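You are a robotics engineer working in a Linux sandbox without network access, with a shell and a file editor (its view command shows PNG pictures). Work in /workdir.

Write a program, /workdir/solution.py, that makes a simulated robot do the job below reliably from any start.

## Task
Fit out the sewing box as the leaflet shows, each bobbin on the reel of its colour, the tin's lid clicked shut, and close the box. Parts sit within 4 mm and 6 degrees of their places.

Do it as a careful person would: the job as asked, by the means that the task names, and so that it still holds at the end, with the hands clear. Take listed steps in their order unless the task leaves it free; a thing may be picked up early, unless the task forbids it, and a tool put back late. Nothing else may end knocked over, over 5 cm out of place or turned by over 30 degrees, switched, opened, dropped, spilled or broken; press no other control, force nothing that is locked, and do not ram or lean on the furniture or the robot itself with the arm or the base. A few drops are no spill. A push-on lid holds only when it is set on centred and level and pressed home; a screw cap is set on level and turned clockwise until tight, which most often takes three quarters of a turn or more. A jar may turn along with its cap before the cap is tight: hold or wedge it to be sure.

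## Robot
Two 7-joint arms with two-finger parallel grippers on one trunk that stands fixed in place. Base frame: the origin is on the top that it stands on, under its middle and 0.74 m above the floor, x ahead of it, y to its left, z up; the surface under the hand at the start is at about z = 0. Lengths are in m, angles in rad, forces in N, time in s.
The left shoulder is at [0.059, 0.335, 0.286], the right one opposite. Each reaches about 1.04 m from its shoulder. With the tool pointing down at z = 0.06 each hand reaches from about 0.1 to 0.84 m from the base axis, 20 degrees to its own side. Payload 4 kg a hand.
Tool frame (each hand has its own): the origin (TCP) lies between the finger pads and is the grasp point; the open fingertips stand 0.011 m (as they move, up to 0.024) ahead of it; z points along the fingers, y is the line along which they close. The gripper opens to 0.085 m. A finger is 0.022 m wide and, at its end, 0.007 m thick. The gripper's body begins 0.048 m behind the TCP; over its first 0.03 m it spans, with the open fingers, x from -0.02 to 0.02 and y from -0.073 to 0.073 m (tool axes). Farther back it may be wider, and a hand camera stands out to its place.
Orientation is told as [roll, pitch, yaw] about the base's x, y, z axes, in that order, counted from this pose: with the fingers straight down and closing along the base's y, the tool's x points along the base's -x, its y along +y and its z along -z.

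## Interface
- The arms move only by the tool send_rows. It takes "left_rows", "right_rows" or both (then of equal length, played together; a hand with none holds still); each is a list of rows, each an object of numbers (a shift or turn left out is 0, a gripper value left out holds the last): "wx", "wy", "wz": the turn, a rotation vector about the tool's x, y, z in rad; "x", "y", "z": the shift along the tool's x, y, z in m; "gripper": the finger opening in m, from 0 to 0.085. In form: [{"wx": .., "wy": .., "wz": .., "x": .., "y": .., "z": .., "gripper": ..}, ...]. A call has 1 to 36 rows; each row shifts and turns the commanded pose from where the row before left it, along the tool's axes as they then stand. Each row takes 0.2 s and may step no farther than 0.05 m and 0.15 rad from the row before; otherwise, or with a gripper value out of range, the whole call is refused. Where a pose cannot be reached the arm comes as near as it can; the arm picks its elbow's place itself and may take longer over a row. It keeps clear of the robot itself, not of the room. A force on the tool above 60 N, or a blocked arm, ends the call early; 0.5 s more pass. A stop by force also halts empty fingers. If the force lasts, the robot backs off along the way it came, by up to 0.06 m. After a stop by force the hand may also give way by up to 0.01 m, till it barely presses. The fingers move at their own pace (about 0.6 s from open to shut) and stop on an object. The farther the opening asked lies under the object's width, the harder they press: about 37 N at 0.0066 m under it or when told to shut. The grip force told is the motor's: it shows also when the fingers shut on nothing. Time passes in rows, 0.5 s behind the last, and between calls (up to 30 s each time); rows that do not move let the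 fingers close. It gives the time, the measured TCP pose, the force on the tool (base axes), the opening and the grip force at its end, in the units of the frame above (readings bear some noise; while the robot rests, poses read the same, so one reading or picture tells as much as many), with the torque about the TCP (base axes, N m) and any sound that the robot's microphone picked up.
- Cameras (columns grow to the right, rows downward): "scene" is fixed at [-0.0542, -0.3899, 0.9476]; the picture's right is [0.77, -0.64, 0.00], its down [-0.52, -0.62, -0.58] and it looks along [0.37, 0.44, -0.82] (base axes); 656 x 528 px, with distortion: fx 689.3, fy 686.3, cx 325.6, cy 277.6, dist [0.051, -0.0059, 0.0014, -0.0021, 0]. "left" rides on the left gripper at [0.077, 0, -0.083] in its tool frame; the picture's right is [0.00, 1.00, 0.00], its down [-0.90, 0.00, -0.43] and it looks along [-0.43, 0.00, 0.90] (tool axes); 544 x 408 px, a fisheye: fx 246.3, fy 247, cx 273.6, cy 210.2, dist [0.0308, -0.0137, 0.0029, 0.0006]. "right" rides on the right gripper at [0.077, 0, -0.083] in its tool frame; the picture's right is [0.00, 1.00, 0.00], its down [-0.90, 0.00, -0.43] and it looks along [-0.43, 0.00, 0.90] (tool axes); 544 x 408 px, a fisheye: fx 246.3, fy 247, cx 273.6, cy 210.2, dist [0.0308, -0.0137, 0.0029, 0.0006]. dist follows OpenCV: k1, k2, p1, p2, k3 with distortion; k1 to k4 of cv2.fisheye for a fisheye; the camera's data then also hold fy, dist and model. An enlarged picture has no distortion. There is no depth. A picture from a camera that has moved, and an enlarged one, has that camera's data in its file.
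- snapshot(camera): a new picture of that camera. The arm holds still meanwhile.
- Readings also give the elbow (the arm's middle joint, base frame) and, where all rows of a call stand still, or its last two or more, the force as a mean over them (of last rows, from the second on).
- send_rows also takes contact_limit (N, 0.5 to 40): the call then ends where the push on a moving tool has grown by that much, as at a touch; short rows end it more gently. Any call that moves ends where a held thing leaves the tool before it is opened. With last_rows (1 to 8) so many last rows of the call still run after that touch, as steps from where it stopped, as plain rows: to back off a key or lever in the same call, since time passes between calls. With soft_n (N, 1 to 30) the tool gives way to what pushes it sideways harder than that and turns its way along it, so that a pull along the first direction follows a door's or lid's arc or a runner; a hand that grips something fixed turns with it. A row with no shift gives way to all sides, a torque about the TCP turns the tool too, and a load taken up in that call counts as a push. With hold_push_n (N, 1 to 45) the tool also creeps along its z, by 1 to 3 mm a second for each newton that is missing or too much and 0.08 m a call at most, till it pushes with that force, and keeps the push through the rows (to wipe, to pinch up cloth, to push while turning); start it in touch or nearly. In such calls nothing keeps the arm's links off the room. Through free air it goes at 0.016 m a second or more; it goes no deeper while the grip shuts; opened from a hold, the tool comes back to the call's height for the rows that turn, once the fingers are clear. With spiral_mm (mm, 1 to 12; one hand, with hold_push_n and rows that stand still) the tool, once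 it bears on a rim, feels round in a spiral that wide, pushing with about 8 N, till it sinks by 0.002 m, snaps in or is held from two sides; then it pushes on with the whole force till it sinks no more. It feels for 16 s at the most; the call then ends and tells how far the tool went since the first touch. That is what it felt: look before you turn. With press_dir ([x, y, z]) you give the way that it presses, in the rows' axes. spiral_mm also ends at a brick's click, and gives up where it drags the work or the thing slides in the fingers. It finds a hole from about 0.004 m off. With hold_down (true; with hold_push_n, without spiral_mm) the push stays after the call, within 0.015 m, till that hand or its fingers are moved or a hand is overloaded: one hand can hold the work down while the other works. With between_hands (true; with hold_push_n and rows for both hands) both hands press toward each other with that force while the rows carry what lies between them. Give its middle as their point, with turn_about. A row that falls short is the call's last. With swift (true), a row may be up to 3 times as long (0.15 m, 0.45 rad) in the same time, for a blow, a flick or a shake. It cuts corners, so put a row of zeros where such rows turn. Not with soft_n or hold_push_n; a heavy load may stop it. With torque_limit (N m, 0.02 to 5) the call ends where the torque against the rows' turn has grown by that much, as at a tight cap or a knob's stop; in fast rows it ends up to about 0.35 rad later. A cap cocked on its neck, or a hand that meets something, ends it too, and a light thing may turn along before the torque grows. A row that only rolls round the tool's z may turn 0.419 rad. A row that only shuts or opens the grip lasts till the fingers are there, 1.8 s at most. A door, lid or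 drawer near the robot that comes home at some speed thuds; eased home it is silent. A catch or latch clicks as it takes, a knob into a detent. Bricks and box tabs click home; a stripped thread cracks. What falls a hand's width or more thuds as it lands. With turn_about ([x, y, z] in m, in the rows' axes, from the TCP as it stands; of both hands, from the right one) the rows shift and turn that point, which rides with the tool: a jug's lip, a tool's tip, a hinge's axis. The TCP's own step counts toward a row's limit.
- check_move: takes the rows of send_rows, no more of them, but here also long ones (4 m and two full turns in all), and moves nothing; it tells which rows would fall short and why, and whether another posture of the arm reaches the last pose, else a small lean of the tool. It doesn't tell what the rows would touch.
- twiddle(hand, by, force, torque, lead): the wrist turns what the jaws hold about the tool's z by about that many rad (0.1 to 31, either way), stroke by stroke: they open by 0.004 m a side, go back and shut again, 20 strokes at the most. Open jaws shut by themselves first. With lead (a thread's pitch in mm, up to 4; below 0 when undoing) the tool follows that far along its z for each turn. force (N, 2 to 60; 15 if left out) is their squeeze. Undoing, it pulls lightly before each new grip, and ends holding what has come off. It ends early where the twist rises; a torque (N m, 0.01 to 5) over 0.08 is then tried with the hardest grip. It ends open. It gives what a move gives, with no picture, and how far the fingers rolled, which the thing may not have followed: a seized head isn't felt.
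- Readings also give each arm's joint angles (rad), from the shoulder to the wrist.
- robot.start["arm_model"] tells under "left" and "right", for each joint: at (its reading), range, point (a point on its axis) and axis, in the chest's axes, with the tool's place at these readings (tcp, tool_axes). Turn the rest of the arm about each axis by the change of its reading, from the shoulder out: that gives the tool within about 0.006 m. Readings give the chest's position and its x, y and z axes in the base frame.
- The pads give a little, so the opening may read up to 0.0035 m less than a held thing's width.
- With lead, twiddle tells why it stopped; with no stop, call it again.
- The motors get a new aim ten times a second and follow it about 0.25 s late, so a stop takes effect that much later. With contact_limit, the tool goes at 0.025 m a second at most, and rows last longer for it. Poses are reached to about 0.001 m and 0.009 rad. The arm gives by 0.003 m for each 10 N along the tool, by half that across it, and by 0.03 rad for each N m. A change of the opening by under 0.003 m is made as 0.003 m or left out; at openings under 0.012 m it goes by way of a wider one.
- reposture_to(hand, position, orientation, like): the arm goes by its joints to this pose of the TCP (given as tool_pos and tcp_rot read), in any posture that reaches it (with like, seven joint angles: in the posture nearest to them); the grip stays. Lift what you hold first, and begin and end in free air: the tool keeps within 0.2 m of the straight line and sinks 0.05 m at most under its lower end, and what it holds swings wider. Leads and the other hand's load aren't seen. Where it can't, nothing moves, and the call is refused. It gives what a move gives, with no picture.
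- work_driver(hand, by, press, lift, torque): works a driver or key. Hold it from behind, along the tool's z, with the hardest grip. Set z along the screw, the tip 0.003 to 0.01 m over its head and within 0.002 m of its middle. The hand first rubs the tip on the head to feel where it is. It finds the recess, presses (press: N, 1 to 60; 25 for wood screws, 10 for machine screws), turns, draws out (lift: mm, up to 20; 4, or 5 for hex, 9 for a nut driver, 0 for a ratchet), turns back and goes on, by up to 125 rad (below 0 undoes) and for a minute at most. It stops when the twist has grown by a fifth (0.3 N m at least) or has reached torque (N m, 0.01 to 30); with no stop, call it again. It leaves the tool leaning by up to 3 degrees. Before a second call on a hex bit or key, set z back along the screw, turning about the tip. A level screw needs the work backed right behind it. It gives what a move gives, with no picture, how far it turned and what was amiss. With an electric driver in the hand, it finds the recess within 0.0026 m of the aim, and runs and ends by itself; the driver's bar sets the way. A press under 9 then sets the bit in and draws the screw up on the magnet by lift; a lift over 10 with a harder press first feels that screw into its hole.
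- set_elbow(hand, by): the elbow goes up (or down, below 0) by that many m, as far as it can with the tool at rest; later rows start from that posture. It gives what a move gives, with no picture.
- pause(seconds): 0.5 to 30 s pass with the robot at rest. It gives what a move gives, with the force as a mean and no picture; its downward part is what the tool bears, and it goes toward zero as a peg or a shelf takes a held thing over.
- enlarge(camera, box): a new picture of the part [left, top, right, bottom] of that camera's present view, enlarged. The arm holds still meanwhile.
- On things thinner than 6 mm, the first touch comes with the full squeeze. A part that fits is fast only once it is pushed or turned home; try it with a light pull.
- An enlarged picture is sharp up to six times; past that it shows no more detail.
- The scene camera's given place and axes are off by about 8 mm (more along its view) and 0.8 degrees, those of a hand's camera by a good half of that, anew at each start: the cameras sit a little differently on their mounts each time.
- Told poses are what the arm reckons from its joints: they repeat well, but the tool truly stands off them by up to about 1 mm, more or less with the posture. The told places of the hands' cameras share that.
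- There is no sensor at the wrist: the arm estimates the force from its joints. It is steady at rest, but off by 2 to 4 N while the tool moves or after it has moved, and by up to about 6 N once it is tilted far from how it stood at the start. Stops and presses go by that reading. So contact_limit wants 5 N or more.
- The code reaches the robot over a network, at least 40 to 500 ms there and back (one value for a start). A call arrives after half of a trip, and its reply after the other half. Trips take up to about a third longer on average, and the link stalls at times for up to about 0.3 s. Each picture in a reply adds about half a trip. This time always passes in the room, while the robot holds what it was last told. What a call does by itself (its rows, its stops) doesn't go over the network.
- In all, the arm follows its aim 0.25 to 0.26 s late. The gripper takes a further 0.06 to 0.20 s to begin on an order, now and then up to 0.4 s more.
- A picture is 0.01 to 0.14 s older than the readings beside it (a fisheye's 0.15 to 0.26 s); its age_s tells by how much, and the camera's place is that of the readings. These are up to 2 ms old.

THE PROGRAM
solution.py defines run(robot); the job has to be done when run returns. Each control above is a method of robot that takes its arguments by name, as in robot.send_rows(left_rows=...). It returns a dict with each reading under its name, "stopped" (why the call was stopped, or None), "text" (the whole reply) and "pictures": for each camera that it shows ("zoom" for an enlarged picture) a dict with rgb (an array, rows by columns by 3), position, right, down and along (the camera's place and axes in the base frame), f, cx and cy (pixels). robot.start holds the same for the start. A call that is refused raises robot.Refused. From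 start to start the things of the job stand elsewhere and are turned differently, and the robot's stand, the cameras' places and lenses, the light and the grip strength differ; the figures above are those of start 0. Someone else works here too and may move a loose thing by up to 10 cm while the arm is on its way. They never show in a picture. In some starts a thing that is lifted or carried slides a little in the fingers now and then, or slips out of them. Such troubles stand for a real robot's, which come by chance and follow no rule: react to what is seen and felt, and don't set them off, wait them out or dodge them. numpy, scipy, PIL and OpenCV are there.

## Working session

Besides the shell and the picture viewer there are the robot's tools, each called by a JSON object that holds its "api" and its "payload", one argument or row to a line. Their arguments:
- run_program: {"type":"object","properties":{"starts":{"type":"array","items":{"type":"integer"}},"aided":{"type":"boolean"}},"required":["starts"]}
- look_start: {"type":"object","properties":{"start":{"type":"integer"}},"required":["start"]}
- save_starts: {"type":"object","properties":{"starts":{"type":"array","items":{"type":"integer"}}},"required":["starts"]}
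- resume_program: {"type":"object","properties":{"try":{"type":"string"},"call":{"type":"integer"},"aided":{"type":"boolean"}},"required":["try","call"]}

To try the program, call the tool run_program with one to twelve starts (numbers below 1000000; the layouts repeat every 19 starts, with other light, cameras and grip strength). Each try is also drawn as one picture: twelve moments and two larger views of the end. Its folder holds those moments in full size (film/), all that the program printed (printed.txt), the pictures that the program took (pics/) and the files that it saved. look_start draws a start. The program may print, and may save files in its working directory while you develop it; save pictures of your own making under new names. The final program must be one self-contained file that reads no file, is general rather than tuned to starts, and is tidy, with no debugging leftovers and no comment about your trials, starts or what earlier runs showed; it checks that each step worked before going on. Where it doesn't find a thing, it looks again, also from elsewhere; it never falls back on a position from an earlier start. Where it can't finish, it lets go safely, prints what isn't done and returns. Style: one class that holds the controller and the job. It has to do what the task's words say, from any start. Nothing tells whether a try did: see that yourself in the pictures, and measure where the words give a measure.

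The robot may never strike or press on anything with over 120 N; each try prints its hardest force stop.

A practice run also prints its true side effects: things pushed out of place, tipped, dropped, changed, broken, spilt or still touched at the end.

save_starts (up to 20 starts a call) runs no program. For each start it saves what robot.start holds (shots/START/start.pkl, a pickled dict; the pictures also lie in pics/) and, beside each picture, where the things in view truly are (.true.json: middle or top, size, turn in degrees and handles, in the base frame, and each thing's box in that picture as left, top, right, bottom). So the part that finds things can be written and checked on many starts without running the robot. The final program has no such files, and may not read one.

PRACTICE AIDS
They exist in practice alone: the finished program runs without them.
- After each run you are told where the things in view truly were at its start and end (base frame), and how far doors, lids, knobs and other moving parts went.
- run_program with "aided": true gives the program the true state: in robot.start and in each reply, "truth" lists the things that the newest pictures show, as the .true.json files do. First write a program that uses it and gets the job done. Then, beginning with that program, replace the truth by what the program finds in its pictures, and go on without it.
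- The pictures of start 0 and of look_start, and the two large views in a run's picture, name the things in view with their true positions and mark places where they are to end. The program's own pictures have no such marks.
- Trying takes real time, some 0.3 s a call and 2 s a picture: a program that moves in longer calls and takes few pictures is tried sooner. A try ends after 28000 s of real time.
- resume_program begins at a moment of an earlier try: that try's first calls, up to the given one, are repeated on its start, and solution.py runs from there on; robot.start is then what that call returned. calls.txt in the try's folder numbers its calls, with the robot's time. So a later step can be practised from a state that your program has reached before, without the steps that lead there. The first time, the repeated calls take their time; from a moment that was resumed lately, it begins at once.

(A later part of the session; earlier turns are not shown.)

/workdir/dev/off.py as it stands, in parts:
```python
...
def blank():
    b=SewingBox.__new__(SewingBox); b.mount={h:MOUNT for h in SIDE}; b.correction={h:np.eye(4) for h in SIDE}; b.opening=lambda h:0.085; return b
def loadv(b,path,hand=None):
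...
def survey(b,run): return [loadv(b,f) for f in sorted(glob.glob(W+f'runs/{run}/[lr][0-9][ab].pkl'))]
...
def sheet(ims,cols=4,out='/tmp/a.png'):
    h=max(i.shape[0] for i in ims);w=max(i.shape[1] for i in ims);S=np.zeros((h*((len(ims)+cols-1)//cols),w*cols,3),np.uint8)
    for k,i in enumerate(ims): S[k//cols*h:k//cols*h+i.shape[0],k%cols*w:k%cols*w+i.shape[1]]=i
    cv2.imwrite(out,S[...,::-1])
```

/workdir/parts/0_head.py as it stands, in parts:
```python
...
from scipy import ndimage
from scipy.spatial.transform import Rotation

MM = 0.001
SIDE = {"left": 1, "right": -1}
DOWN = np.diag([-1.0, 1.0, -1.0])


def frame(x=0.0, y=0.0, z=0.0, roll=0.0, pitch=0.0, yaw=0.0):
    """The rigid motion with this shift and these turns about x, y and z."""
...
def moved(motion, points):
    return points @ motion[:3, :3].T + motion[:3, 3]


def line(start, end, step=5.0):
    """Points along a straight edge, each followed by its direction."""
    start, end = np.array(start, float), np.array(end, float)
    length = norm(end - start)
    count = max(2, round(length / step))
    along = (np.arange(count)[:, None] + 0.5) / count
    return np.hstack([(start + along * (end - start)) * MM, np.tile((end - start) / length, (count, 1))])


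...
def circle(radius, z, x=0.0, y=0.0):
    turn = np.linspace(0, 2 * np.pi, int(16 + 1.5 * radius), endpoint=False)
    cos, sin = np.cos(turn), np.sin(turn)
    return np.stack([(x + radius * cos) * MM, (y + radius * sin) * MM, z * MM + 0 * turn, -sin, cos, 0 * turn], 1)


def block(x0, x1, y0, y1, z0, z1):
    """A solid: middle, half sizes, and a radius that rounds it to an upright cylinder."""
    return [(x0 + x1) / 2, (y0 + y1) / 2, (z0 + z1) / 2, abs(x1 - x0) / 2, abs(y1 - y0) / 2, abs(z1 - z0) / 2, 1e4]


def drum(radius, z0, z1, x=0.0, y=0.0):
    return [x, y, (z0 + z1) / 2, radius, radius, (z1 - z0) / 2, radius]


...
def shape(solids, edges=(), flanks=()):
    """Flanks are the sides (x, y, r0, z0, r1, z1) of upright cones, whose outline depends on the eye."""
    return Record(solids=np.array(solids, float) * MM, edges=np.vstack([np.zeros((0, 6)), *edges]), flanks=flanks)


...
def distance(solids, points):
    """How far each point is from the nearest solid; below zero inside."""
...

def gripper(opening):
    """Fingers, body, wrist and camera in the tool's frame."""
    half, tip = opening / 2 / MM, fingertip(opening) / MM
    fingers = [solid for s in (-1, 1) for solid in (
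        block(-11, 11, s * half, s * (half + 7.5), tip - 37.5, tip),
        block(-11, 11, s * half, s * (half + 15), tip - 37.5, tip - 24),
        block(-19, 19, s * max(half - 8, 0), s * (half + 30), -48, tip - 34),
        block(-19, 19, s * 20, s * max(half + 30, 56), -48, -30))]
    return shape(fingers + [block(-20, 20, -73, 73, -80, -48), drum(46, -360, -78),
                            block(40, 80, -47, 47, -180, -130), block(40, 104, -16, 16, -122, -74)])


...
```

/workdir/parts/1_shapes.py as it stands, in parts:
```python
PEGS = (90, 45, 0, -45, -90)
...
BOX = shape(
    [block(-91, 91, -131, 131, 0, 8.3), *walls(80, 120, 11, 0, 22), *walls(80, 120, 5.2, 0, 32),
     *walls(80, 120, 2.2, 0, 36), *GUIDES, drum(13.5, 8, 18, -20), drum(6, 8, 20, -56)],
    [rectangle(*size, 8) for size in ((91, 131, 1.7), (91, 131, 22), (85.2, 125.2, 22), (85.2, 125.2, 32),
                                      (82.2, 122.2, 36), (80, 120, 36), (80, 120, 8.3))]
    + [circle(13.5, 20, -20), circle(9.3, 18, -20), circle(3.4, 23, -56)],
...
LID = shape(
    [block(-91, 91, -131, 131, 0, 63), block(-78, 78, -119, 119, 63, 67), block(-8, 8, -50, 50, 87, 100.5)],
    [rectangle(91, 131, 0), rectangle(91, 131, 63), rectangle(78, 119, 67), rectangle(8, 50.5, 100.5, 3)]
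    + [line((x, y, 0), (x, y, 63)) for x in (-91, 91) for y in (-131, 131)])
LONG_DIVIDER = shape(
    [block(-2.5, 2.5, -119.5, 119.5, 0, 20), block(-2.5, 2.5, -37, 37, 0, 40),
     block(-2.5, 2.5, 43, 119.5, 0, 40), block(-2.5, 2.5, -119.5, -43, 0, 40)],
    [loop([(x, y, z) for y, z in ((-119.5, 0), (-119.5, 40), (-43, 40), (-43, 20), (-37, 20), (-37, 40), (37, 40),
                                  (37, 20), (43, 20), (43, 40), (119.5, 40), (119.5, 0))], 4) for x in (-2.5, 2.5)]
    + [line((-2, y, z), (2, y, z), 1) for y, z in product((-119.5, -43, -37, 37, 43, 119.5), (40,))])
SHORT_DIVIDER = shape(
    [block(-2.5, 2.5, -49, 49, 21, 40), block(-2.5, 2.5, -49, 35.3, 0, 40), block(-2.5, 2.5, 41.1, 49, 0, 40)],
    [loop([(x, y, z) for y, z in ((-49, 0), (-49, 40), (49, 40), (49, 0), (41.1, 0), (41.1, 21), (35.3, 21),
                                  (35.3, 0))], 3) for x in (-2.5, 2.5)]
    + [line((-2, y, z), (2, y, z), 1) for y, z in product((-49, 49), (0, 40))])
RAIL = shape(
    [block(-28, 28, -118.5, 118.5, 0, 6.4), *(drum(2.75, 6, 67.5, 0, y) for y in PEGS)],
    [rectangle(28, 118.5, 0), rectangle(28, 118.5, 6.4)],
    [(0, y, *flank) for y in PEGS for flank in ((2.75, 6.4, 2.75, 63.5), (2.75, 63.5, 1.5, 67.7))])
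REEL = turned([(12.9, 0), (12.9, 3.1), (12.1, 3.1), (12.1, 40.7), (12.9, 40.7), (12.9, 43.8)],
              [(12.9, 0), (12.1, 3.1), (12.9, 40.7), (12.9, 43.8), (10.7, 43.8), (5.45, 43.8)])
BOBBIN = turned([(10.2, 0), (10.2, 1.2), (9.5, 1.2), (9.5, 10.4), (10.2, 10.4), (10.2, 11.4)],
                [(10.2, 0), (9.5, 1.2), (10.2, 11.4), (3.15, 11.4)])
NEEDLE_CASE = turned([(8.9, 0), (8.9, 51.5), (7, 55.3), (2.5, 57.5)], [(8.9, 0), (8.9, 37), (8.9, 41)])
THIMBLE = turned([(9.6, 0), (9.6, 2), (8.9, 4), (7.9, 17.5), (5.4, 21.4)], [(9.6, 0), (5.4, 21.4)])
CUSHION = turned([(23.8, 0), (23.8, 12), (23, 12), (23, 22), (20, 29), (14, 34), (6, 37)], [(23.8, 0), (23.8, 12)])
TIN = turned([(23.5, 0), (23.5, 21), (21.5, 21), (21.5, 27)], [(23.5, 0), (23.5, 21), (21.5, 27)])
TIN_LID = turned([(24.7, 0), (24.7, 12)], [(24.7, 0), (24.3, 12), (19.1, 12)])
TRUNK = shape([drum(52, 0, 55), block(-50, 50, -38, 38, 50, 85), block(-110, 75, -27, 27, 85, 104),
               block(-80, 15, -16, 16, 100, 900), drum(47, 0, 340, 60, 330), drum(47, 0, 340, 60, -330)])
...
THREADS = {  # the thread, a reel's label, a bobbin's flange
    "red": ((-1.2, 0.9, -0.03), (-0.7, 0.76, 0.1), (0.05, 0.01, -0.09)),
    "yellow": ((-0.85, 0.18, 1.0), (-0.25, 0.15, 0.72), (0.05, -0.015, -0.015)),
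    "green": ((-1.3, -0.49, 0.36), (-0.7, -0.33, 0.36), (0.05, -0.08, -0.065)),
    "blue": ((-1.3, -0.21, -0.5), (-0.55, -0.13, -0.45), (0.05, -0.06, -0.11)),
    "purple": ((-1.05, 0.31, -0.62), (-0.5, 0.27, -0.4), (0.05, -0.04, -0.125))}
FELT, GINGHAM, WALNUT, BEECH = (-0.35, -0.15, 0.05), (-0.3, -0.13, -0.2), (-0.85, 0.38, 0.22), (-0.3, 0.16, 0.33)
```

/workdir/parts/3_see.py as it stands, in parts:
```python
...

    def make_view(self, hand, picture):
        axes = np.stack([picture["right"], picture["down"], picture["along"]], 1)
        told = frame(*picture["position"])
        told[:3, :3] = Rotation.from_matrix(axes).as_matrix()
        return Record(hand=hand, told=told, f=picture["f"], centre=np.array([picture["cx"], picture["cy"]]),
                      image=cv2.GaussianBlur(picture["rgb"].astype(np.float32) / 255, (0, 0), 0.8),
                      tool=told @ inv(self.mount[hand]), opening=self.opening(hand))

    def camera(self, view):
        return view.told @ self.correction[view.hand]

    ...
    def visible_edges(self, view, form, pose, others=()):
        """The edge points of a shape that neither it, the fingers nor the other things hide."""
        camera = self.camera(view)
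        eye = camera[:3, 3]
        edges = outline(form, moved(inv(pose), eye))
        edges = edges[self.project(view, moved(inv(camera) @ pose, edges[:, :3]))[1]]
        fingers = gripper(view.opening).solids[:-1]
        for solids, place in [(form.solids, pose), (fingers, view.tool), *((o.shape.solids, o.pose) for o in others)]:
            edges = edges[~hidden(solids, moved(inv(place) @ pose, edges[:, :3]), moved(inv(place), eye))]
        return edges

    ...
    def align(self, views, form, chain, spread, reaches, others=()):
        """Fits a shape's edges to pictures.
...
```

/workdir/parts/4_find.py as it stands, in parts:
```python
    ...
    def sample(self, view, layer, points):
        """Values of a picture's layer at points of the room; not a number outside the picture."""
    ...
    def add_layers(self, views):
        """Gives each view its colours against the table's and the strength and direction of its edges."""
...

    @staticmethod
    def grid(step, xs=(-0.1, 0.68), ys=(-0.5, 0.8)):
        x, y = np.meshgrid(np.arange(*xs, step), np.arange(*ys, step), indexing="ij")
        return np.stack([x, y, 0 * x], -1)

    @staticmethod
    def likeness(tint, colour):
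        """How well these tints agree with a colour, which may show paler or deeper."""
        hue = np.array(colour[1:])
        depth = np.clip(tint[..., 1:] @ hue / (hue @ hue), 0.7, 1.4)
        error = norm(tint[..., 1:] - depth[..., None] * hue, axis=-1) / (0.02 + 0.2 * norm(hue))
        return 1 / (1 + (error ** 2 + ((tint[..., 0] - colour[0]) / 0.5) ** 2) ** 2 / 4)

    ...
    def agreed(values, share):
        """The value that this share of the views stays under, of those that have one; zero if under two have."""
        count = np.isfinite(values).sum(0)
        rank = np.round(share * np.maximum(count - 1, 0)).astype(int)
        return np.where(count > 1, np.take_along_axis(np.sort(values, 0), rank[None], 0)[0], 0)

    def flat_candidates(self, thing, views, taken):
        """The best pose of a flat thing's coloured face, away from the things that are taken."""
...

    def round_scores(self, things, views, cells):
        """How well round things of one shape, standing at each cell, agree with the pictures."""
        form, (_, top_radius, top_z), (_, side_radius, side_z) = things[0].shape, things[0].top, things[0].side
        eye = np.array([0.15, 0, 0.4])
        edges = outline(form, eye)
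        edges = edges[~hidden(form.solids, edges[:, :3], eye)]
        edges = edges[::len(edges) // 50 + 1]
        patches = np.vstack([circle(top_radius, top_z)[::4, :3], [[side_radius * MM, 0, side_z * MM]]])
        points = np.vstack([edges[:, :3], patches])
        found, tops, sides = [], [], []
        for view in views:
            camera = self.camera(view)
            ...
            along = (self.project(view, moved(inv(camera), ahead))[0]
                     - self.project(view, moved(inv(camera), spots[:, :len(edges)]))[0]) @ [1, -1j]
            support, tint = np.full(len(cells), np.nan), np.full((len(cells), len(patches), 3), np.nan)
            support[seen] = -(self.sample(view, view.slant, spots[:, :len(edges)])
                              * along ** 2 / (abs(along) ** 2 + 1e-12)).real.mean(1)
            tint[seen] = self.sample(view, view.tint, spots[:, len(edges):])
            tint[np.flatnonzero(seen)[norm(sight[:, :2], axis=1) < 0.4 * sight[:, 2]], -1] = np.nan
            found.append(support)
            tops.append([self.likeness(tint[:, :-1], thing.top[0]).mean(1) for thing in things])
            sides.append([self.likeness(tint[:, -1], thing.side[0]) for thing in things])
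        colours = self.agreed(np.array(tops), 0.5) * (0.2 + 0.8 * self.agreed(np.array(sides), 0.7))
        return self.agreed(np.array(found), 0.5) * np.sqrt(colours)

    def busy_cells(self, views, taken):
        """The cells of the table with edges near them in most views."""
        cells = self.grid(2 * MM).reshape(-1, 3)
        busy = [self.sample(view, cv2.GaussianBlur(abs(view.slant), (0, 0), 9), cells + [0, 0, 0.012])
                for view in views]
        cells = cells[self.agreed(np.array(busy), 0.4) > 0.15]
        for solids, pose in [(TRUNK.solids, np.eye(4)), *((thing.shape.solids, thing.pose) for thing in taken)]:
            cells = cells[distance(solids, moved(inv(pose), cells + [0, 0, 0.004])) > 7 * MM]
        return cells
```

View /tmp/a.png

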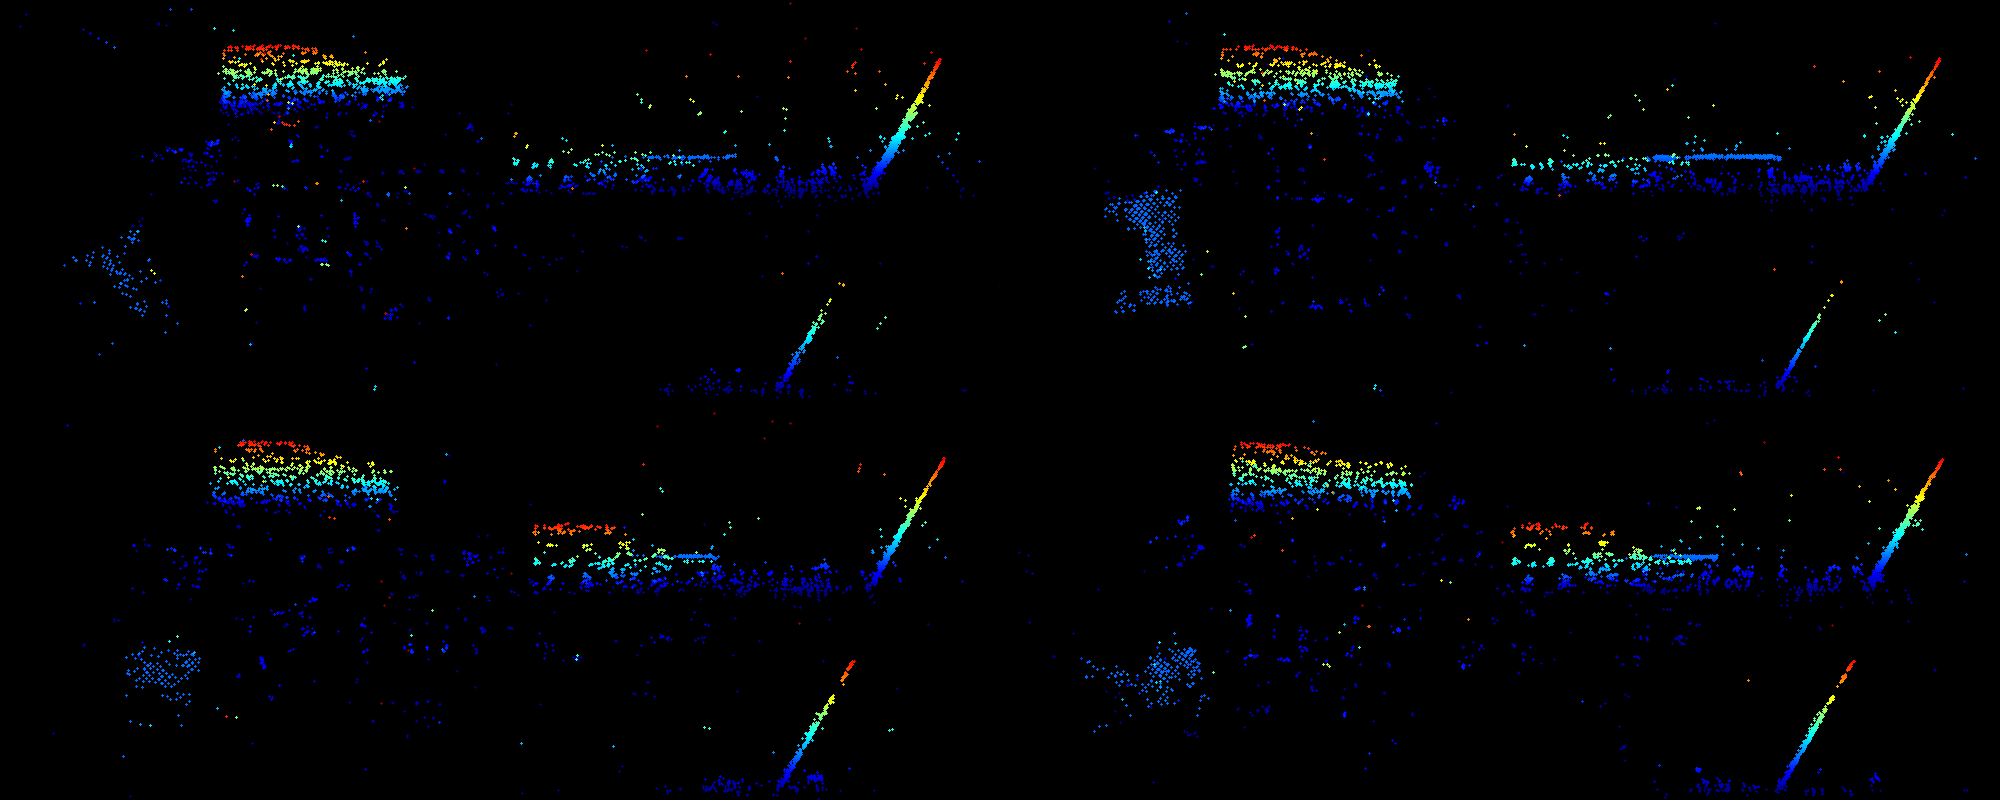

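```bash
cd /workdir; python3 - <<'E'
s=open('parts/0_head.py').read()
s=s.replace('''DOWN = np.diag([-1.0, 1.0, -1.0])
''','''DOWN = np.diag([-1.0, 1.0, -1.0, 1.0])
ROW = ("x", "y", "z", "wx", "wy", "wz")
UP = np.array([0, 0, 1.0, 0, 0, 0])
HIGH = 0.35
PARK = {"left": (0.35, 0.52, HIGH, 0, 0, 1.2), "right": (0.30, -0.55, HIGH, 0, 0, -1.3)}
STATIONS = {  # x, y and yaw of the tool, from where the hand's camera overlooks the table
    "left": ((0.45, 0.50, 0.8), (0.33, 0.56, 2.2), (0.28, 0.25, 3.3), (0.42, 0.35, 1.57), (0.45, 0.22, 0.1),
             (0.25, 0.10, 0.0)),
    "right": ((0.48, -0.20, -0.1), (0.48, 0.10, 0.0), (0.40, 0.15, -1.57), (0.27, 0.08, -3.0), (0.25, -0.22, -3.3),
              (0.48, -0.10, -1.7), (0.25, -0.08, 0.0))}
''')
s=s.replace('''def line(start''','''def heading(motion):
    return np.arctan2(motion[1, 0], motion[0, 0])


def line(start''')
s=s.replace('''def gripper(opening):''','''def surface(solids):
    """Points that cover the solids' top faces, and the sides of tall ones."""
    points = []
    for x, y, z, half_x, half_y, half_z, radius in solids:
        u, v = (a.ravel() for a in np.meshgrid(*(np.linspace(-h, h, int(h / 0.003) + 2) for h in (half_x, half_y))))
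        scale = np.minimum(1, radius / (np.hypot(u, v) + 1e-9))
        rim = (abs(u) == half_x) | (abs(v) == half_y)
        for depth in np.arange(0, 2 * half_z, 0.015):
            points.append(np.stack([x + u * scale, y + v * scale, z + half_z - depth + 0 * u], 1)[rim | (depth == 0)])
    return np.vstack(points)


def gripper(opening):''')
s=s.replace('''    return Record(solids=np.array(solids, float) * MM, edges=np.vstack([np.zeros((0, 6)), *edges]), flanks=flanks)''','''    solids = np.array(solids, float) * MM
    return Record(solids=solids, surface=surface(solids), edges=np.vstack([np.zeros((0, 6)), *edges]), flanks=flanks)''')
s=s.replace('''    return shape(fingers + [block(-20, 20, -73, 73, -80, -48), drum(46, -360, -78),
                            block(40, 80, -47, 47, -180, -130), block(40, 104, -16, 16, -122, -74)])''','''    return MM * np.array(fingers + [block(-20, 20, -73, 73, -80, -48), drum(46, -360, -78),
                                    block(40, 80, -47, 47, -180, -130), block(40, 104, -16, 16, -122, -74)])''')
s=s.replace('''"""Fingers, body, wrist and camera in the tool's frame."""''','''"""The solids of fingers, body, wrist and camera in the tool's frame; the camera comes last."""''')
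open('parts/0_head.py','w').write(s)
s=open('parts/3_see.py').read()
s=s.replace('gripper(view.opening).solids[:-1]','gripper(view.opening)[:-1]')
s=s.replace('''    def camera(self, view):''','''    def enlarge(self, hand, box):
        return self.make_view(hand, self.robot.enlarge(camera=hand, box=[int(v) for v in box])["pictures"]["zoom"])

    def look(self, hand, points, margin=0.008):
        """An enlarged picture of as much of these points as the hand's camera sees."""
        lens = self.robot.start["pictures"][hand]
        points = moved(inv(self.tool(hand) @ self.mount[hand] @ self.correction[hand]), points)
        off_axis = norm(points[:, :2], axis=1, keepdims=True) + 1e-9
        pixels = lens["f"] * points[:, :2] / off_axis * np.arctan2(off_axis, points[:, 2:]) + [lens["cx"], lens["cy"]]
        first, last = np.array([60, 4]), np.array(lens["rgb"].shape[1::-1]) - [60, 40]
        spare = lens["f"] * margin / norm(points, axis=1).min()
        low, high = np.clip(pixels.min(0) - spare, first, last), np.clip(pixels.max(0) + spare, first, last)
        half = np.clip((high - low).max(), 90, (last - first).min()) // 2
        middle = np.clip((low + high) // 2, first + half, last - half)
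        return self.enlarge(hand, [*(middle - half), *(middle + half)])

    def look_at(self, hand, thing):
        return self.look(hand, moved(thing.pose, thing.shape.surface))

    def camera(self, view):''')
s+='''    def fit(self, thing, views, spread, reach):
        """Corrects the pose of a thing, which is off by less than reach; returns how well it shows."""
        pose = thing.pose
        scale = max(view.f / norm(self.camera(view)[:3, 3] - pose[:3, 3]) for view in views)
        others = [other for other in self.known(but=thing) if norm(other.pose[:2, 3] - pose[:2, 3]) < 0.25]
        values, support = self.align(views, thing.shape, lambda v, view: inv(self.camera(view)) @ pose @ frame(*v),
                                     spread, np.geomspace(np.clip(reach * scale, 4, 40), 3, 4), others)
        thing.pose = pose @ frame(*values)
        self.dbg('fit', thing, views, others, np.round(values * 1000, 1), np.round(support, 2))  #dbg
        return np.nanmean(support) if np.isfinite(support).any() else 0.0

    def calibrate(self, hand):
        """Finds how the hand's camera sits on its mount from all its sets of pictures of the box."""
        views = [view for view in self.gauge if view.hand == hand]
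        sets = sorted({view.set for view in views})

        def chain(values, view):
            x, y, yaw = values[7:].reshape(-1, 3)[sets.index(view.set)]
            return inv(view.told @ first @ frame(*values[:6])) @ view.box @ frame(x, y, values[6], yaw=yaw)

        first = self.correction[hand]
        spread = [0.005] * 3 + [0.01] * 3 + [0.0001] + [0.003, 0.003, 0.02] * len(sets)
        values, support = self.align(views, BOX, chain, spread, (14, 8, 4, 3, 2))
        self.correction[hand] = first @ frame(*values[:6])
        self.dbg('calibrate', hand, np.round(values * 1000, 1), np.round(support, 2))  #dbg
        if not np.nanmedian(support) > 0.5:
            raise RuntimeError(f"the {hand} camera's pictures of the box disagree")

'''
open('parts/3_see.py','w').write(s)

s=open('parts/4_find.py').read()
a=s.index('    def busy_cells')
s=s[:a]+'''    def find_flat(self, thing, views, taken):
        score, thing.pose = self.flat_candidates(thing, views, taken)
        if score < 0.25:
            thing.pose = None
            return
        start = thing.pose @ frame(z=RACK_FLOOR if thing.shape in DIVIDERS else 0)
        views = [view for view in views if len(self.visible_edges(view, thing.shape, start)) > 60]
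        fits = []
        for turn in (0,) if thing.symmetric else (0, np.pi):
            thing.pose = start @ frame(yaw=turn)
            fits.append((self.fit(thing, views, (0.003, 0.003, 0.0002, 1e-4, 1e-4, 0.03), 0.006), thing.pose))
        support, pose = max(fits, key=lambda fit: fit[0])
        thing.pose = pose if support > 0.4 else None
        self.dbg('flat', thing.name, round(score, 2), [round(f[0], 3) for f in fits], np.round(pose[:2, 3], 4), round(np.degrees(heading(pose)) - 90, 1))  #dbg

    def find_round(self, things, views):
        """Gives each round thing the place on the table where it shows best, the plainest first."""
        cells = self.grid(2.5 * MM, (-0.04, 0.68)).reshape(-1, 3)
        busy = [self.sample(view, cv2.GaussianBlur(abs(view.slant) ** 2, (0, 0), 6), cells + [0, 0, 0.01])
                for view in views]
        cells = cells[self.agreed(np.array(busy), 0.25) > 0.06]
        cells = cells[cKDTree(np.vstack([self.sheets, TRUNK.surface[TRUNK.surface[:, 2] < 0.05]])[:, :2])
                      .query(cells[:, :2], distance_upper_bound=0.02)[0] > 0.012]
        for other in self.known():
            cells = cells[distance(other.shape.solids, moved(inv(other.pose), cells + [0, 0, 0.004])) > 8 * MM]
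        scores = np.zeros((len(things), len(cells)))
        for index, thing in enumerate(things):
            colour, radius, z = thing.top
            tints = np.array([self.sample(view, view.tint, cells + [radius * MM, 0, z * MM]) for view in views])
            likely = self.agreed(self.likeness(tints, colour), 0.6) > 0.3
            scores[index, likely] = self.round_scores(thing, views, cells[likely])
            for name, spot in self.mistaken:
                scores[index] *= name != thing.name or norm(cells - spot, axis=1) > 0.012
        while scores.size and scores.max() > 0.12:
            index, cell = np.unravel_index(scores.argmax(), scores.shape)
            thing, score = things[index], scores[index, cell]
            thing.pose = frame(*cells[cell])
            self.fit(thing, views, (0.002, 0.002), 0.002)
            scores[:, norm(cells - cells[cell], axis=1) < thing.width / 2 + 0.012] = 0
            self.dbg('round', thing.name, round(score, 2), round(scores[index].max(), 2), np.round(thing.pose[:2, 3], 4))  #dbg
            scores[index] = 0

    def textured_points(self, views):
        """Points of the room that two pictures agree on."""
        finder, features, points = cv2.SIFT_create(contrastThreshold=0.03), [], [np.zeros((0, 3))]
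        for view in views:
            grey = view.image.mean(2)
            spots, codes = finder.detectAndCompute(np.clip(grey * 140 / np.median(grey), 0, 255).astype(np.uint8), None)
            if len(spots) > 2:
                camera = self.camera(view)
                rays = np.c_[(cv2.KeyPoint_convert(spots) - view.centre) / view.f, np.ones(len(spots))]
                rays = rays @ camera[:3, :3].T / norm(rays, axis=1, keepdims=True)
                features.append((camera[:3, 3], rays, codes / norm(codes, axis=1, keepdims=True)))
        for (eye, rays, codes), (other_eye, other_rays, other_codes) in combinations(features, 2):
            base, unlike = other_eye - eye, 1 - codes @ other_codes.T
            if 0.02 < norm(base) < 0.45:
                best = np.partition(unlike, 1, axis=1)
                sure = best[:, 0] < 0.6 * best[:, 1]
                first, second = rays[sure], other_rays[unlike.argmin(1)[sure]]
                across = np.cross(first, second)
                sine = norm(across, axis=1) + 1e-9
                depth = (np.cross(base, second) * across).sum(1) / sine ** 2
                meet = (abs(across @ base) < 1.5 * MM * sine) & (depth > 0.1) & (sine > 0.14)
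                points.append(eye + first[meet] * depth[meet, None])
        return np.vstack(points)

    def find_sheets(self, views):
        """Points that cover the leaning leaflets and the stands behind them."""
        points, found = self.textured_points(views), [np.zeros((0, 3))]
        points = points[(points[:, 2] > 0.02) & (points[:, 2] < 0.32)]
        for _ in range(3):
            best = (0, 0, 0, 0)
            for yaw, lean in product(np.arange(-1, 1, 0.02), np.arange(0.2, 0.8, 0.02)):
                depths = moved(inv(frame(pitch=lean, yaw=yaw)), points[points[:, 2] > 0.072])[:, 0]
                counts, bins = np.histogram(depths, 250, (-0.25, 1))
                best = max(best, (counts.max(), bins[counts.argmax()] + 0.0025, lean, yaw))
            count, depth, lean, yaw = best
            if count < 15:
                break
            plane = frame(pitch=lean, yaw=yaw) @ frame(depth)
            local = moved(inv(plane), points)
            along = np.sort(local[abs(local[:, 0]) < 0.005, 1])
            along = max(np.split(along, np.flatnonzero(np.diff(along) > 0.05) + 1), key=len)
            face = moved(plane, self.grid(0.01, (-0.5, 1), (along[0] - 0.02, along[-1] + 0.03))[..., [2, 1, 0]])
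            face = face[(face[:, 0, 2] > 0) & (face[:, 0, 2] < 0.29)]
            found += [face.reshape(-1, 3), face.reshape(-1, 3) * [1, 1, 0],
                      *(face[:, side] * [1, 1, share] for side in (0, -1) for share in np.arange(0.1, 1, 0.1))]
            points = points[(abs(local[:, 0]) > 0.03) | (abs(local[:, 1] - np.median(along)) > 0.35)]
            self.dbg('sheet', count, round(lean, 2), round(yaw, 2), np.round(face[0, [0, -1]], 3).tolist())  #dbg
        return np.vstack(found)

    def find_clutter(self, views):
        """Points of low things that are no part of the job: there no picture shows the bare table."""
        bare = [(self.likeness(view.tint, (-0.1, 0.005, 0.01)) > 0.05).astype(np.float32) for view in views]
        cells, found = self.grid(4 * MM, (-0.04, 0.68)).reshape(-1, 3), []
        for z in np.arange(0.006, 0.05, 0.008):
            seen = np.array([self.sample(view, 1 - layer, cells + [0, 0, z]) for view, layer in zip(views, bare)])
            cells = cells[(self.agreed(seen, 0.15) > 0.5) & (np.isfinite(seen).sum(0) > 3)]
            found.append(cells + [0, 0, z])
        points = np.vstack(found)
        for thing in self.known():
            points = points[distance(thing.shape.solids, moved(inv(thing.pose), points)) > 0.014]
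        return points

    def study(self, views):
        """Finds the box, the parts that aren't in it yet and whatever else stands around."""
        self.add_layers(views)
        loose = [thing for thing in self.parts if not thing.done]
        for thing in loose:
            thing.pose = None
        if not self.gauge:
            self.box.pose = self.flat_candidates(self.box, views, [])[1]
            self.add_gauge(views)
        self.find_box(views)
        for thing in loose:
            if thing.plan:
                self.find_flat(thing, views, self.known())
        self.sheets = self.find_sheets(views)
        self.find_round([thing for thing in loose if thing.top], views)
        self.clutter = self.find_clutter(views)

    def find_box(self, views):
        self.find_flat(self.box, views, [])
        if self.box.pose is None:
            raise RuntimeError("the box is not to be seen")

    def add_gauge(self, views):
        """Adds pictures of the box, all taken while it stood in one place, to the cameras' calibration."""
        views = [view for view in views if len(self.visible_edges(view, BOX, self.box.pose)) > 150]
        self.gauge += [Record(**vars(view), box=self.box.pose, set=len(self.gauge)) for view in views]
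        for hand in {view.hand for view in views}:
            self.calibrate(hand)

'''
s=s.replace('''    def round_scores(self, things, views, cells):
        """How well round things of one shape, standing at each cell, agree with the pictures."""
        form, (_, top_radius, top_z), (_, side_radius, side_z) = things[0].shape, things[0].top, things[0].side
''','''    def round_scores(self, thing, views, cells):
        """How well a round thing, standing at each cell, agrees with the pictures."""
        form, (top, top_radius, top_z), (side, side_radius, side_z) = thing.shape, thing.top, thing.side
''').replace('''tops.append([self.likeness(tint[:, :-1], thing.top[0]).mean(1) for thing in things])''','tops.append(self.likeness(tint[:, :-1], top).mean(1))').replace('''sides.append([self.likeness(tint[:, -1], thing.side[0]) for thing in things])''','sides.append(self.likeness(tint[:, -1], side))').replace('(0.02 + 0.2 * norm(hue))','(0.025 + 0.2 * norm(hue))')
open('parts/4_find.py','w').write(s)
s=open('parts/0_head.py').read()
s=s.replace('from scipy.spatial.transform','from scipy.spatial import cKDTree\nfrom scipy.spatial.transform')
open('parts/0_head.py','w').write(s)
s=open('parts/1_shapes.py').read()
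s=s.replace('RAIL = shape(','DIVIDERS = (LONG_DIVIDER, SHORT_DIVIDER)\nRACK_FLOOR = 6 * MM\nRAIL = shape(')
open('parts/1_shapes.py','w').write(s)
s=open('parts/4_find.py').read()
s=s.replace('RACK_FLOOR if thing.shape in DIVIDERS else 0','thing.rest')
open('parts/4_find.py','w').write(s)
s=open('parts/1_shapes.py').read()
s=s.replace('DIVIDERS = (LONG_DIVIDER, SHORT_DIVIDER)\nRACK_FLOOR = 6 * MM\n','')
open('parts/1_shapes.py','w').write(s)
E
cat > parts/2_things.py <<'E'
def part(name, form, base, place, entry, width, tips, shifts=(0,), rest=0, symmetric=True, plan=None, top=None,
         side=None):
    """A thing of the job.

    place (x, y, z, turn) is where it belongs on its base, which it first meets entry above that.
    It is gripped at this width, with the fingertips at one of the heights tips and one of the shifts along it.
    rest is its height over the table while it waits.
    A flat thing is found by its plan (colour, half sizes, height), a round one by its top and its side (colour,
    radius, height).
    """
    return Record(name=name, shape=form, base=base, place=frame(*np.array(place[:3]) * MM, yaw=place[3]),
                  entry=entry * MM, width=width * MM, tips=np.array(tips) * MM, shifts=np.array(shifts) * MM,
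                  rest=rest * MM, symmetric=symmetric, plan=plan, top=top, side=side, pose=None, done=False)


def leaflet():
    """The box and its parts, in the leaflet's order. The box's x points to its rear, its y to its left."""
    box = part("box", BOX, None, (0, 0, 0, 0), 0, 0, (), symmetric=False, plan=(FELT, 78, 118, 12))
    rail = part("peg rail", RAIL, box, (46.3, 0, 8.3, 0), 40, 5.5, (34,), plan=(WALNUT, 28, 118, 6))
    tin = part("button tin", TIN, box, (-36.7, -81, 8.3, 0), 40, 47, (6,),
               top=((-0.75, -0.5, -0.055), 2, 25), side=((-0.95, -0.54, -0.03), 23.5, 10))
    pegs = list(zip(THREADS.items(), PEGS))
    return box, [
        part("long divider", LONG_DIVIDER, box, (8, 0, 8.3, 0), 28, 5, (20,), (0, -20, 20), rest=6,
             plan=(BEECH, 2.5, 119, 44)),
        *(part(f"{side} short divider", SHORT_DIVIDER, box, (-30.2, y, 8.3, -np.pi / 2), 28, 5, (20,), (0, -20, 20),
               rest=6, symmetric=False, plan=(BEECH, 2.5, 49, 44)) for side, y in (("left", 40), ("right", -40))),
        rail,
        *(part(f"{name} reel", REEL, rail, (0, y, 6.4, 0), 62, 25.8, (18, 28),
               top=(label, 8, 43.8), side=(thread, 12.1, 22)) for (name, (thread, label, _)), y in pegs),
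        *(part(f"{name} bobbin", BOBBIN, rail, (0, y, 50.2, 0), 18, 20.4, (2.5,), top=(flange, 6.5, 11.4),
               side=(0.45 * np.array(thread) - (0.3, 0, 0.03), 9.5, 5)) for (name, (thread, _, flange)), y in pegs),
        part("needle case", NEEDLE_CASE, box, (-20, 0, 8.3, 0), 12, 17.8, (24, 34),
             top=((-0.8, 0.26, 0.19), 3, 56), side=((-1.05, 0.2, 0.13), 8.9, 20)),
        part("thimble", THIMBLE, box, (-56, 0, 8.3, 0), 15, 18, (3.5,),
             top=((0, 0.015, 0.03), 3, 21.4), side=((-0.3, 0.045, 0.065), 8.5, 10)),
        part("pincushion", CUSHION, box, (-36.7, 81, 8.3, 0), 40, 47.6, (4,),
             top=((-0.32, 0.63, -0.28), 9, 35), side=((-0.8, 0.25, 0.25), 23.8, 6)),
        tin,
        part("tin lid", TIN_LID, tin, (0, 0, 21, 0), 8, 49.4, (2.5,),
             top=((0.05, 0.035, 0.095), 10, 12), side=((-0.33, 0.035, 0.09), 24.7, 6)),
        part("box lid", LID, box, (0, 0, 22, 0), 16, 16, (78,), plan=(GINGHAM, 78, 119, 67))]


class SewingBox:
    """Runs the robot and does the job. A pose of a hand is x, y, z, roll, pitch and yaw, as the robot tells it."""

    def __init__(self, robot):
        self.robot, self.state = robot, robot.start
        self.box, self.parts = leaflet()
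        self.mount = {hand: inv(self.tool(hand)) @ self.told(robot.start["pictures"][hand]) for hand in SIDE}
        self.correction = {hand: np.eye(4) for hand in SIDE}
        self.white, self.gauge, self.mistaken, self.tuned = {}, [], [], set()
        self.sheets = self.clutter = np.zeros((0, 3))
        self.held = None

    def known(self, but=None):
        return [thing for thing in (self.box, *self.parts) if thing.pose is not None and thing is not but]

E
python3 - <<'E'
s=open('/workdir/parts/3_see.py').read()
a=s.index('    def make_view');b=s.index('        return Record(hand=hand')
s=s[:a]+'''    @staticmethod
    def told(picture):
        """The camera's pose as the robot tells it."""
        pose = frame(*picture["position"])
        pose[:3, :3] = Rotation.from_matrix(np.stack([picture[k] for k in ("right", "down", "along")], 1)).as_matrix()
        return pose

    def make_view(self, hand, picture):
        told = self.told(picture)
'''+s[b:]
open('/workdir/parts/3_see.py','w').write(s)
s=open('/workdir/dev/off.py').read()
s=s.replace("b.opening=lambda h:0.085; return b","b.opening=lambda h:0.085; b.box,b.parts=leaflet(); b.white,b.gauge,b.mistaken={},[],[]; b.sheets=b.clutter=np.zeros((0,3)); b.held=None; b.dbg=lambda k,*a:(k!='fit') and print(k,*a); return b")
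open('/workdir/dev/off.py','w').write(s)
E
cat > dev/t10.py <<'E'
from gt import *
ims=[]
for n in map(int,sys.argv[1:]):
    b=blank();V=survey(b,f'007_start{n}');t0=time.time();b.study(V);print('time',time.time()-t0)
    for t in b.known():
        if t.plan:
            P=moved(t.pose,np.array([[x*t.plan[1],y*t.plan[2],t.plan[3]-t.rest/MM] for x in (-.5,0,.5) for y in np.linspace(-.8,.8,9)])*MM)
            print(t.name,np.round(np.nanmedian(np.array([b.sample(v,cv2.GaussianBlur(v.tint,(0,0),.7 if t.plan[1]<10 else 5),P) for v in V]).reshape(-1,3),0),2),end='; ')
    im=np.zeros((400,700,3),np.uint8)
    for P,c in [(b.sheets,(90,90,255)),(TRUNK.surface,(90,90,90))]+[(moved(t.pose,t.shape.surface),(0,200,0)) for t in b.known()]+[(b.clutter,None)]:
        for p in P: cv2.circle(im,(int((0.85-p[1])/.002),int((0.72-p[0])/.002)),1,c or (255,int(p[2]*5000),0),-1)
    ims.append(im)
sheet(ims,2)
E
cd dev; python3 t10.py 10 12
```

```text
calibrate left [-0.9  0.8  4.3 -1.  -6.2 10.1  0.   3.6 -1.7 22.2] [0.64 0.69 0.62 0.65 0.85 0.67 0.68 0.78 0.61 0.63]
calibrate right [-1.2  2.3 -0.1  1.7  2.3  1.7  0.   4.1 -1.2 23.7] [0.69 0.65 0.71 0.64 0.75 0.64 0.62 0.64 0.64 0.63]
flat box 0.62 [np.float64(0.669), np.float64(0.794)] [0.2227 0.1607] -181.3
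flat long divider 0.58 [np.float64(0.727)] [0.4961 0.4377] -84.0
flat left short divider 0.8 [np.float64(0.685), np.float64(0.708)] [0.4279 0.4311] -264.1
flat right short divider 0.76 [np.float64(0.716), np.float64(0.751)] [0.4621 0.4346] -264.1
flat peg rail 0.69 [np.float64(0.817)] [ 0.3208 -0.1   ] -88.3
flat box lid 0.43 [np.float64(0.766)] [0.2281 0.5245] 6.1
sheet 961 0.52 0.0 [[0.531, -0.054, 0.007], [0.531, 0.406, 0.007]]
sheet 165 0.5 0.0 [[0.361, -0.685, 0.008], [0.361, -0.255, 0.008]]
round pincushion 0.9 0.11 [0.4634 0.2711]
round red reel 0.83 0.11 [0.4566 0.1679]
round yellow reel 0.83 0.17 [ 0.0206 -0.2009]
round button tin 0.79 0.0 [ 0.4038 -0.0967]
round blue reel 0.77 0.08 [0.1403 0.0065]
round purple reel 0.75 0.03 [ 0.5111 -0.0771]
round needle case 0.74 0.5 [0.4846 0.0542]
round green reel 0.66 0.0 [ 0.5165 -0.126 ]
round tin lid 0.64 0.15 [0.4174 0.0256]
round blue bobbin 0.6 0.39 [ 0.2238 -0.0293]
round purple bobbin 0.51 0.27 [ 0.1254 -0.1601]
round red bobbin 0.4 0.19 [ 0.2384 -0.1329]
round green bobbin 0.34 0.18 [ 0.0816 -0.0511]
round yellow bobbin 0.33 0.12 [ 0.4788 -0.0302]
round thimble 0.2 0.18 [0.3952 0.2369]
time 59.26531744003296
box [-0.13 -0.09  0.01]; long divider [-0.25  0.15  0.2 ]; left short divider [-0.34  0.17  0.22]; right short divider [-0.41  0.18  0.23]; peg rail [-0.73  0.26  0.19]; box lid [-0.22 -0.04 -0.09]; calibrate left [-1.3  2.5  2.6 -1.1  0.7 10.5  0.  -5.7  7.  -0.4] [0.83 0.75 0.82 0.8  0.78 0.83 0.79 0.83 0.85 0.81 0.8 ]
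calibrate right [  6.2   3.4 -12.4   0.   -2.1  -4.8  -0.   -4.3   7.5   1.6] [0.72 0.64 0.72 0.62 0.72 0.64 0.74 0.74 0.76 0.78]
flat box 0.67 [np.float64(0.704), np.float64(0.599)] [0.2852 0.1853] -89.9
flat long divider 0.5 [np.float64(0.684)] [0.493  0.4782] -59.6
flat left short divider 0.74 [np.float64(0.638), np.float64(0.675)] [0.4345 0.4437] -239.6
flat right short divider 0.68 [np.float64(0.709), np.float64(0.745)] [0.4639 0.4609] -239.3
flat peg rail 0.72 [np.float64(0.726)] [ 0.3728 -0.1277] -91.2
flat box lid 0.48 [np.float64(0.739)] [0.1429 0.5332] -81.3
sheet 695 0.5 -0.02 [[0.533, -0.093, 0.004], [0.542, 0.367, 0.004]]
sheet 442 0.5 0.0 [[0.365, -0.716, 0.006], [0.365, -0.256, 0.006]]
round yellow reel 0.88 0.22 [0.4603 0.0048]
round pincushion 0.87 0.17 [0.4288 0.0782]
round green reel 0.83 0.04 [ 0.1937 -0.168 ]
round red reel 0.82 0.09 [ 0.4403 -0.2048]
round purple reel 0.82 0.06 [0.0844 0.092 ]
round blue reel 0.8 0.09 [ 0.2768 -0.0251]
round needle case 0.71 0.44 [0.4689 0.2047]
round button tin 0.71 0.0 [ 0.5541 -0.1587]
round tin lid 0.62 0.18 [ 0.4597 -0.12  ]
round blue bobbin 0.61 0.4 [ 0.2322 -0.2136]
round green bobbin 0.58 0.2 [ 0.1963 -0.007 ]
round purple bobbin 0.58 0.28 [0.4209 0.1563]
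round red bobbin 0.58 0.2 [0.0962 0.2621]
round yellow bobbin 0.49 0.14 [ 0.3096 -0.3211]
round thimble 0.48 0.2 [0.1426 0.1622]
time 58.27828359603882
box [-0.16 -0.1   0.01]; long divider [-0.27  0.14  0.2 ]; left short divider [-0.34  0.15  0.23]; right short divider [-0.48  0.17  0.23]; peg rail [-0.76  0.25  0.19]; box lid [-0.22 -0.06 -0.09]; 
```

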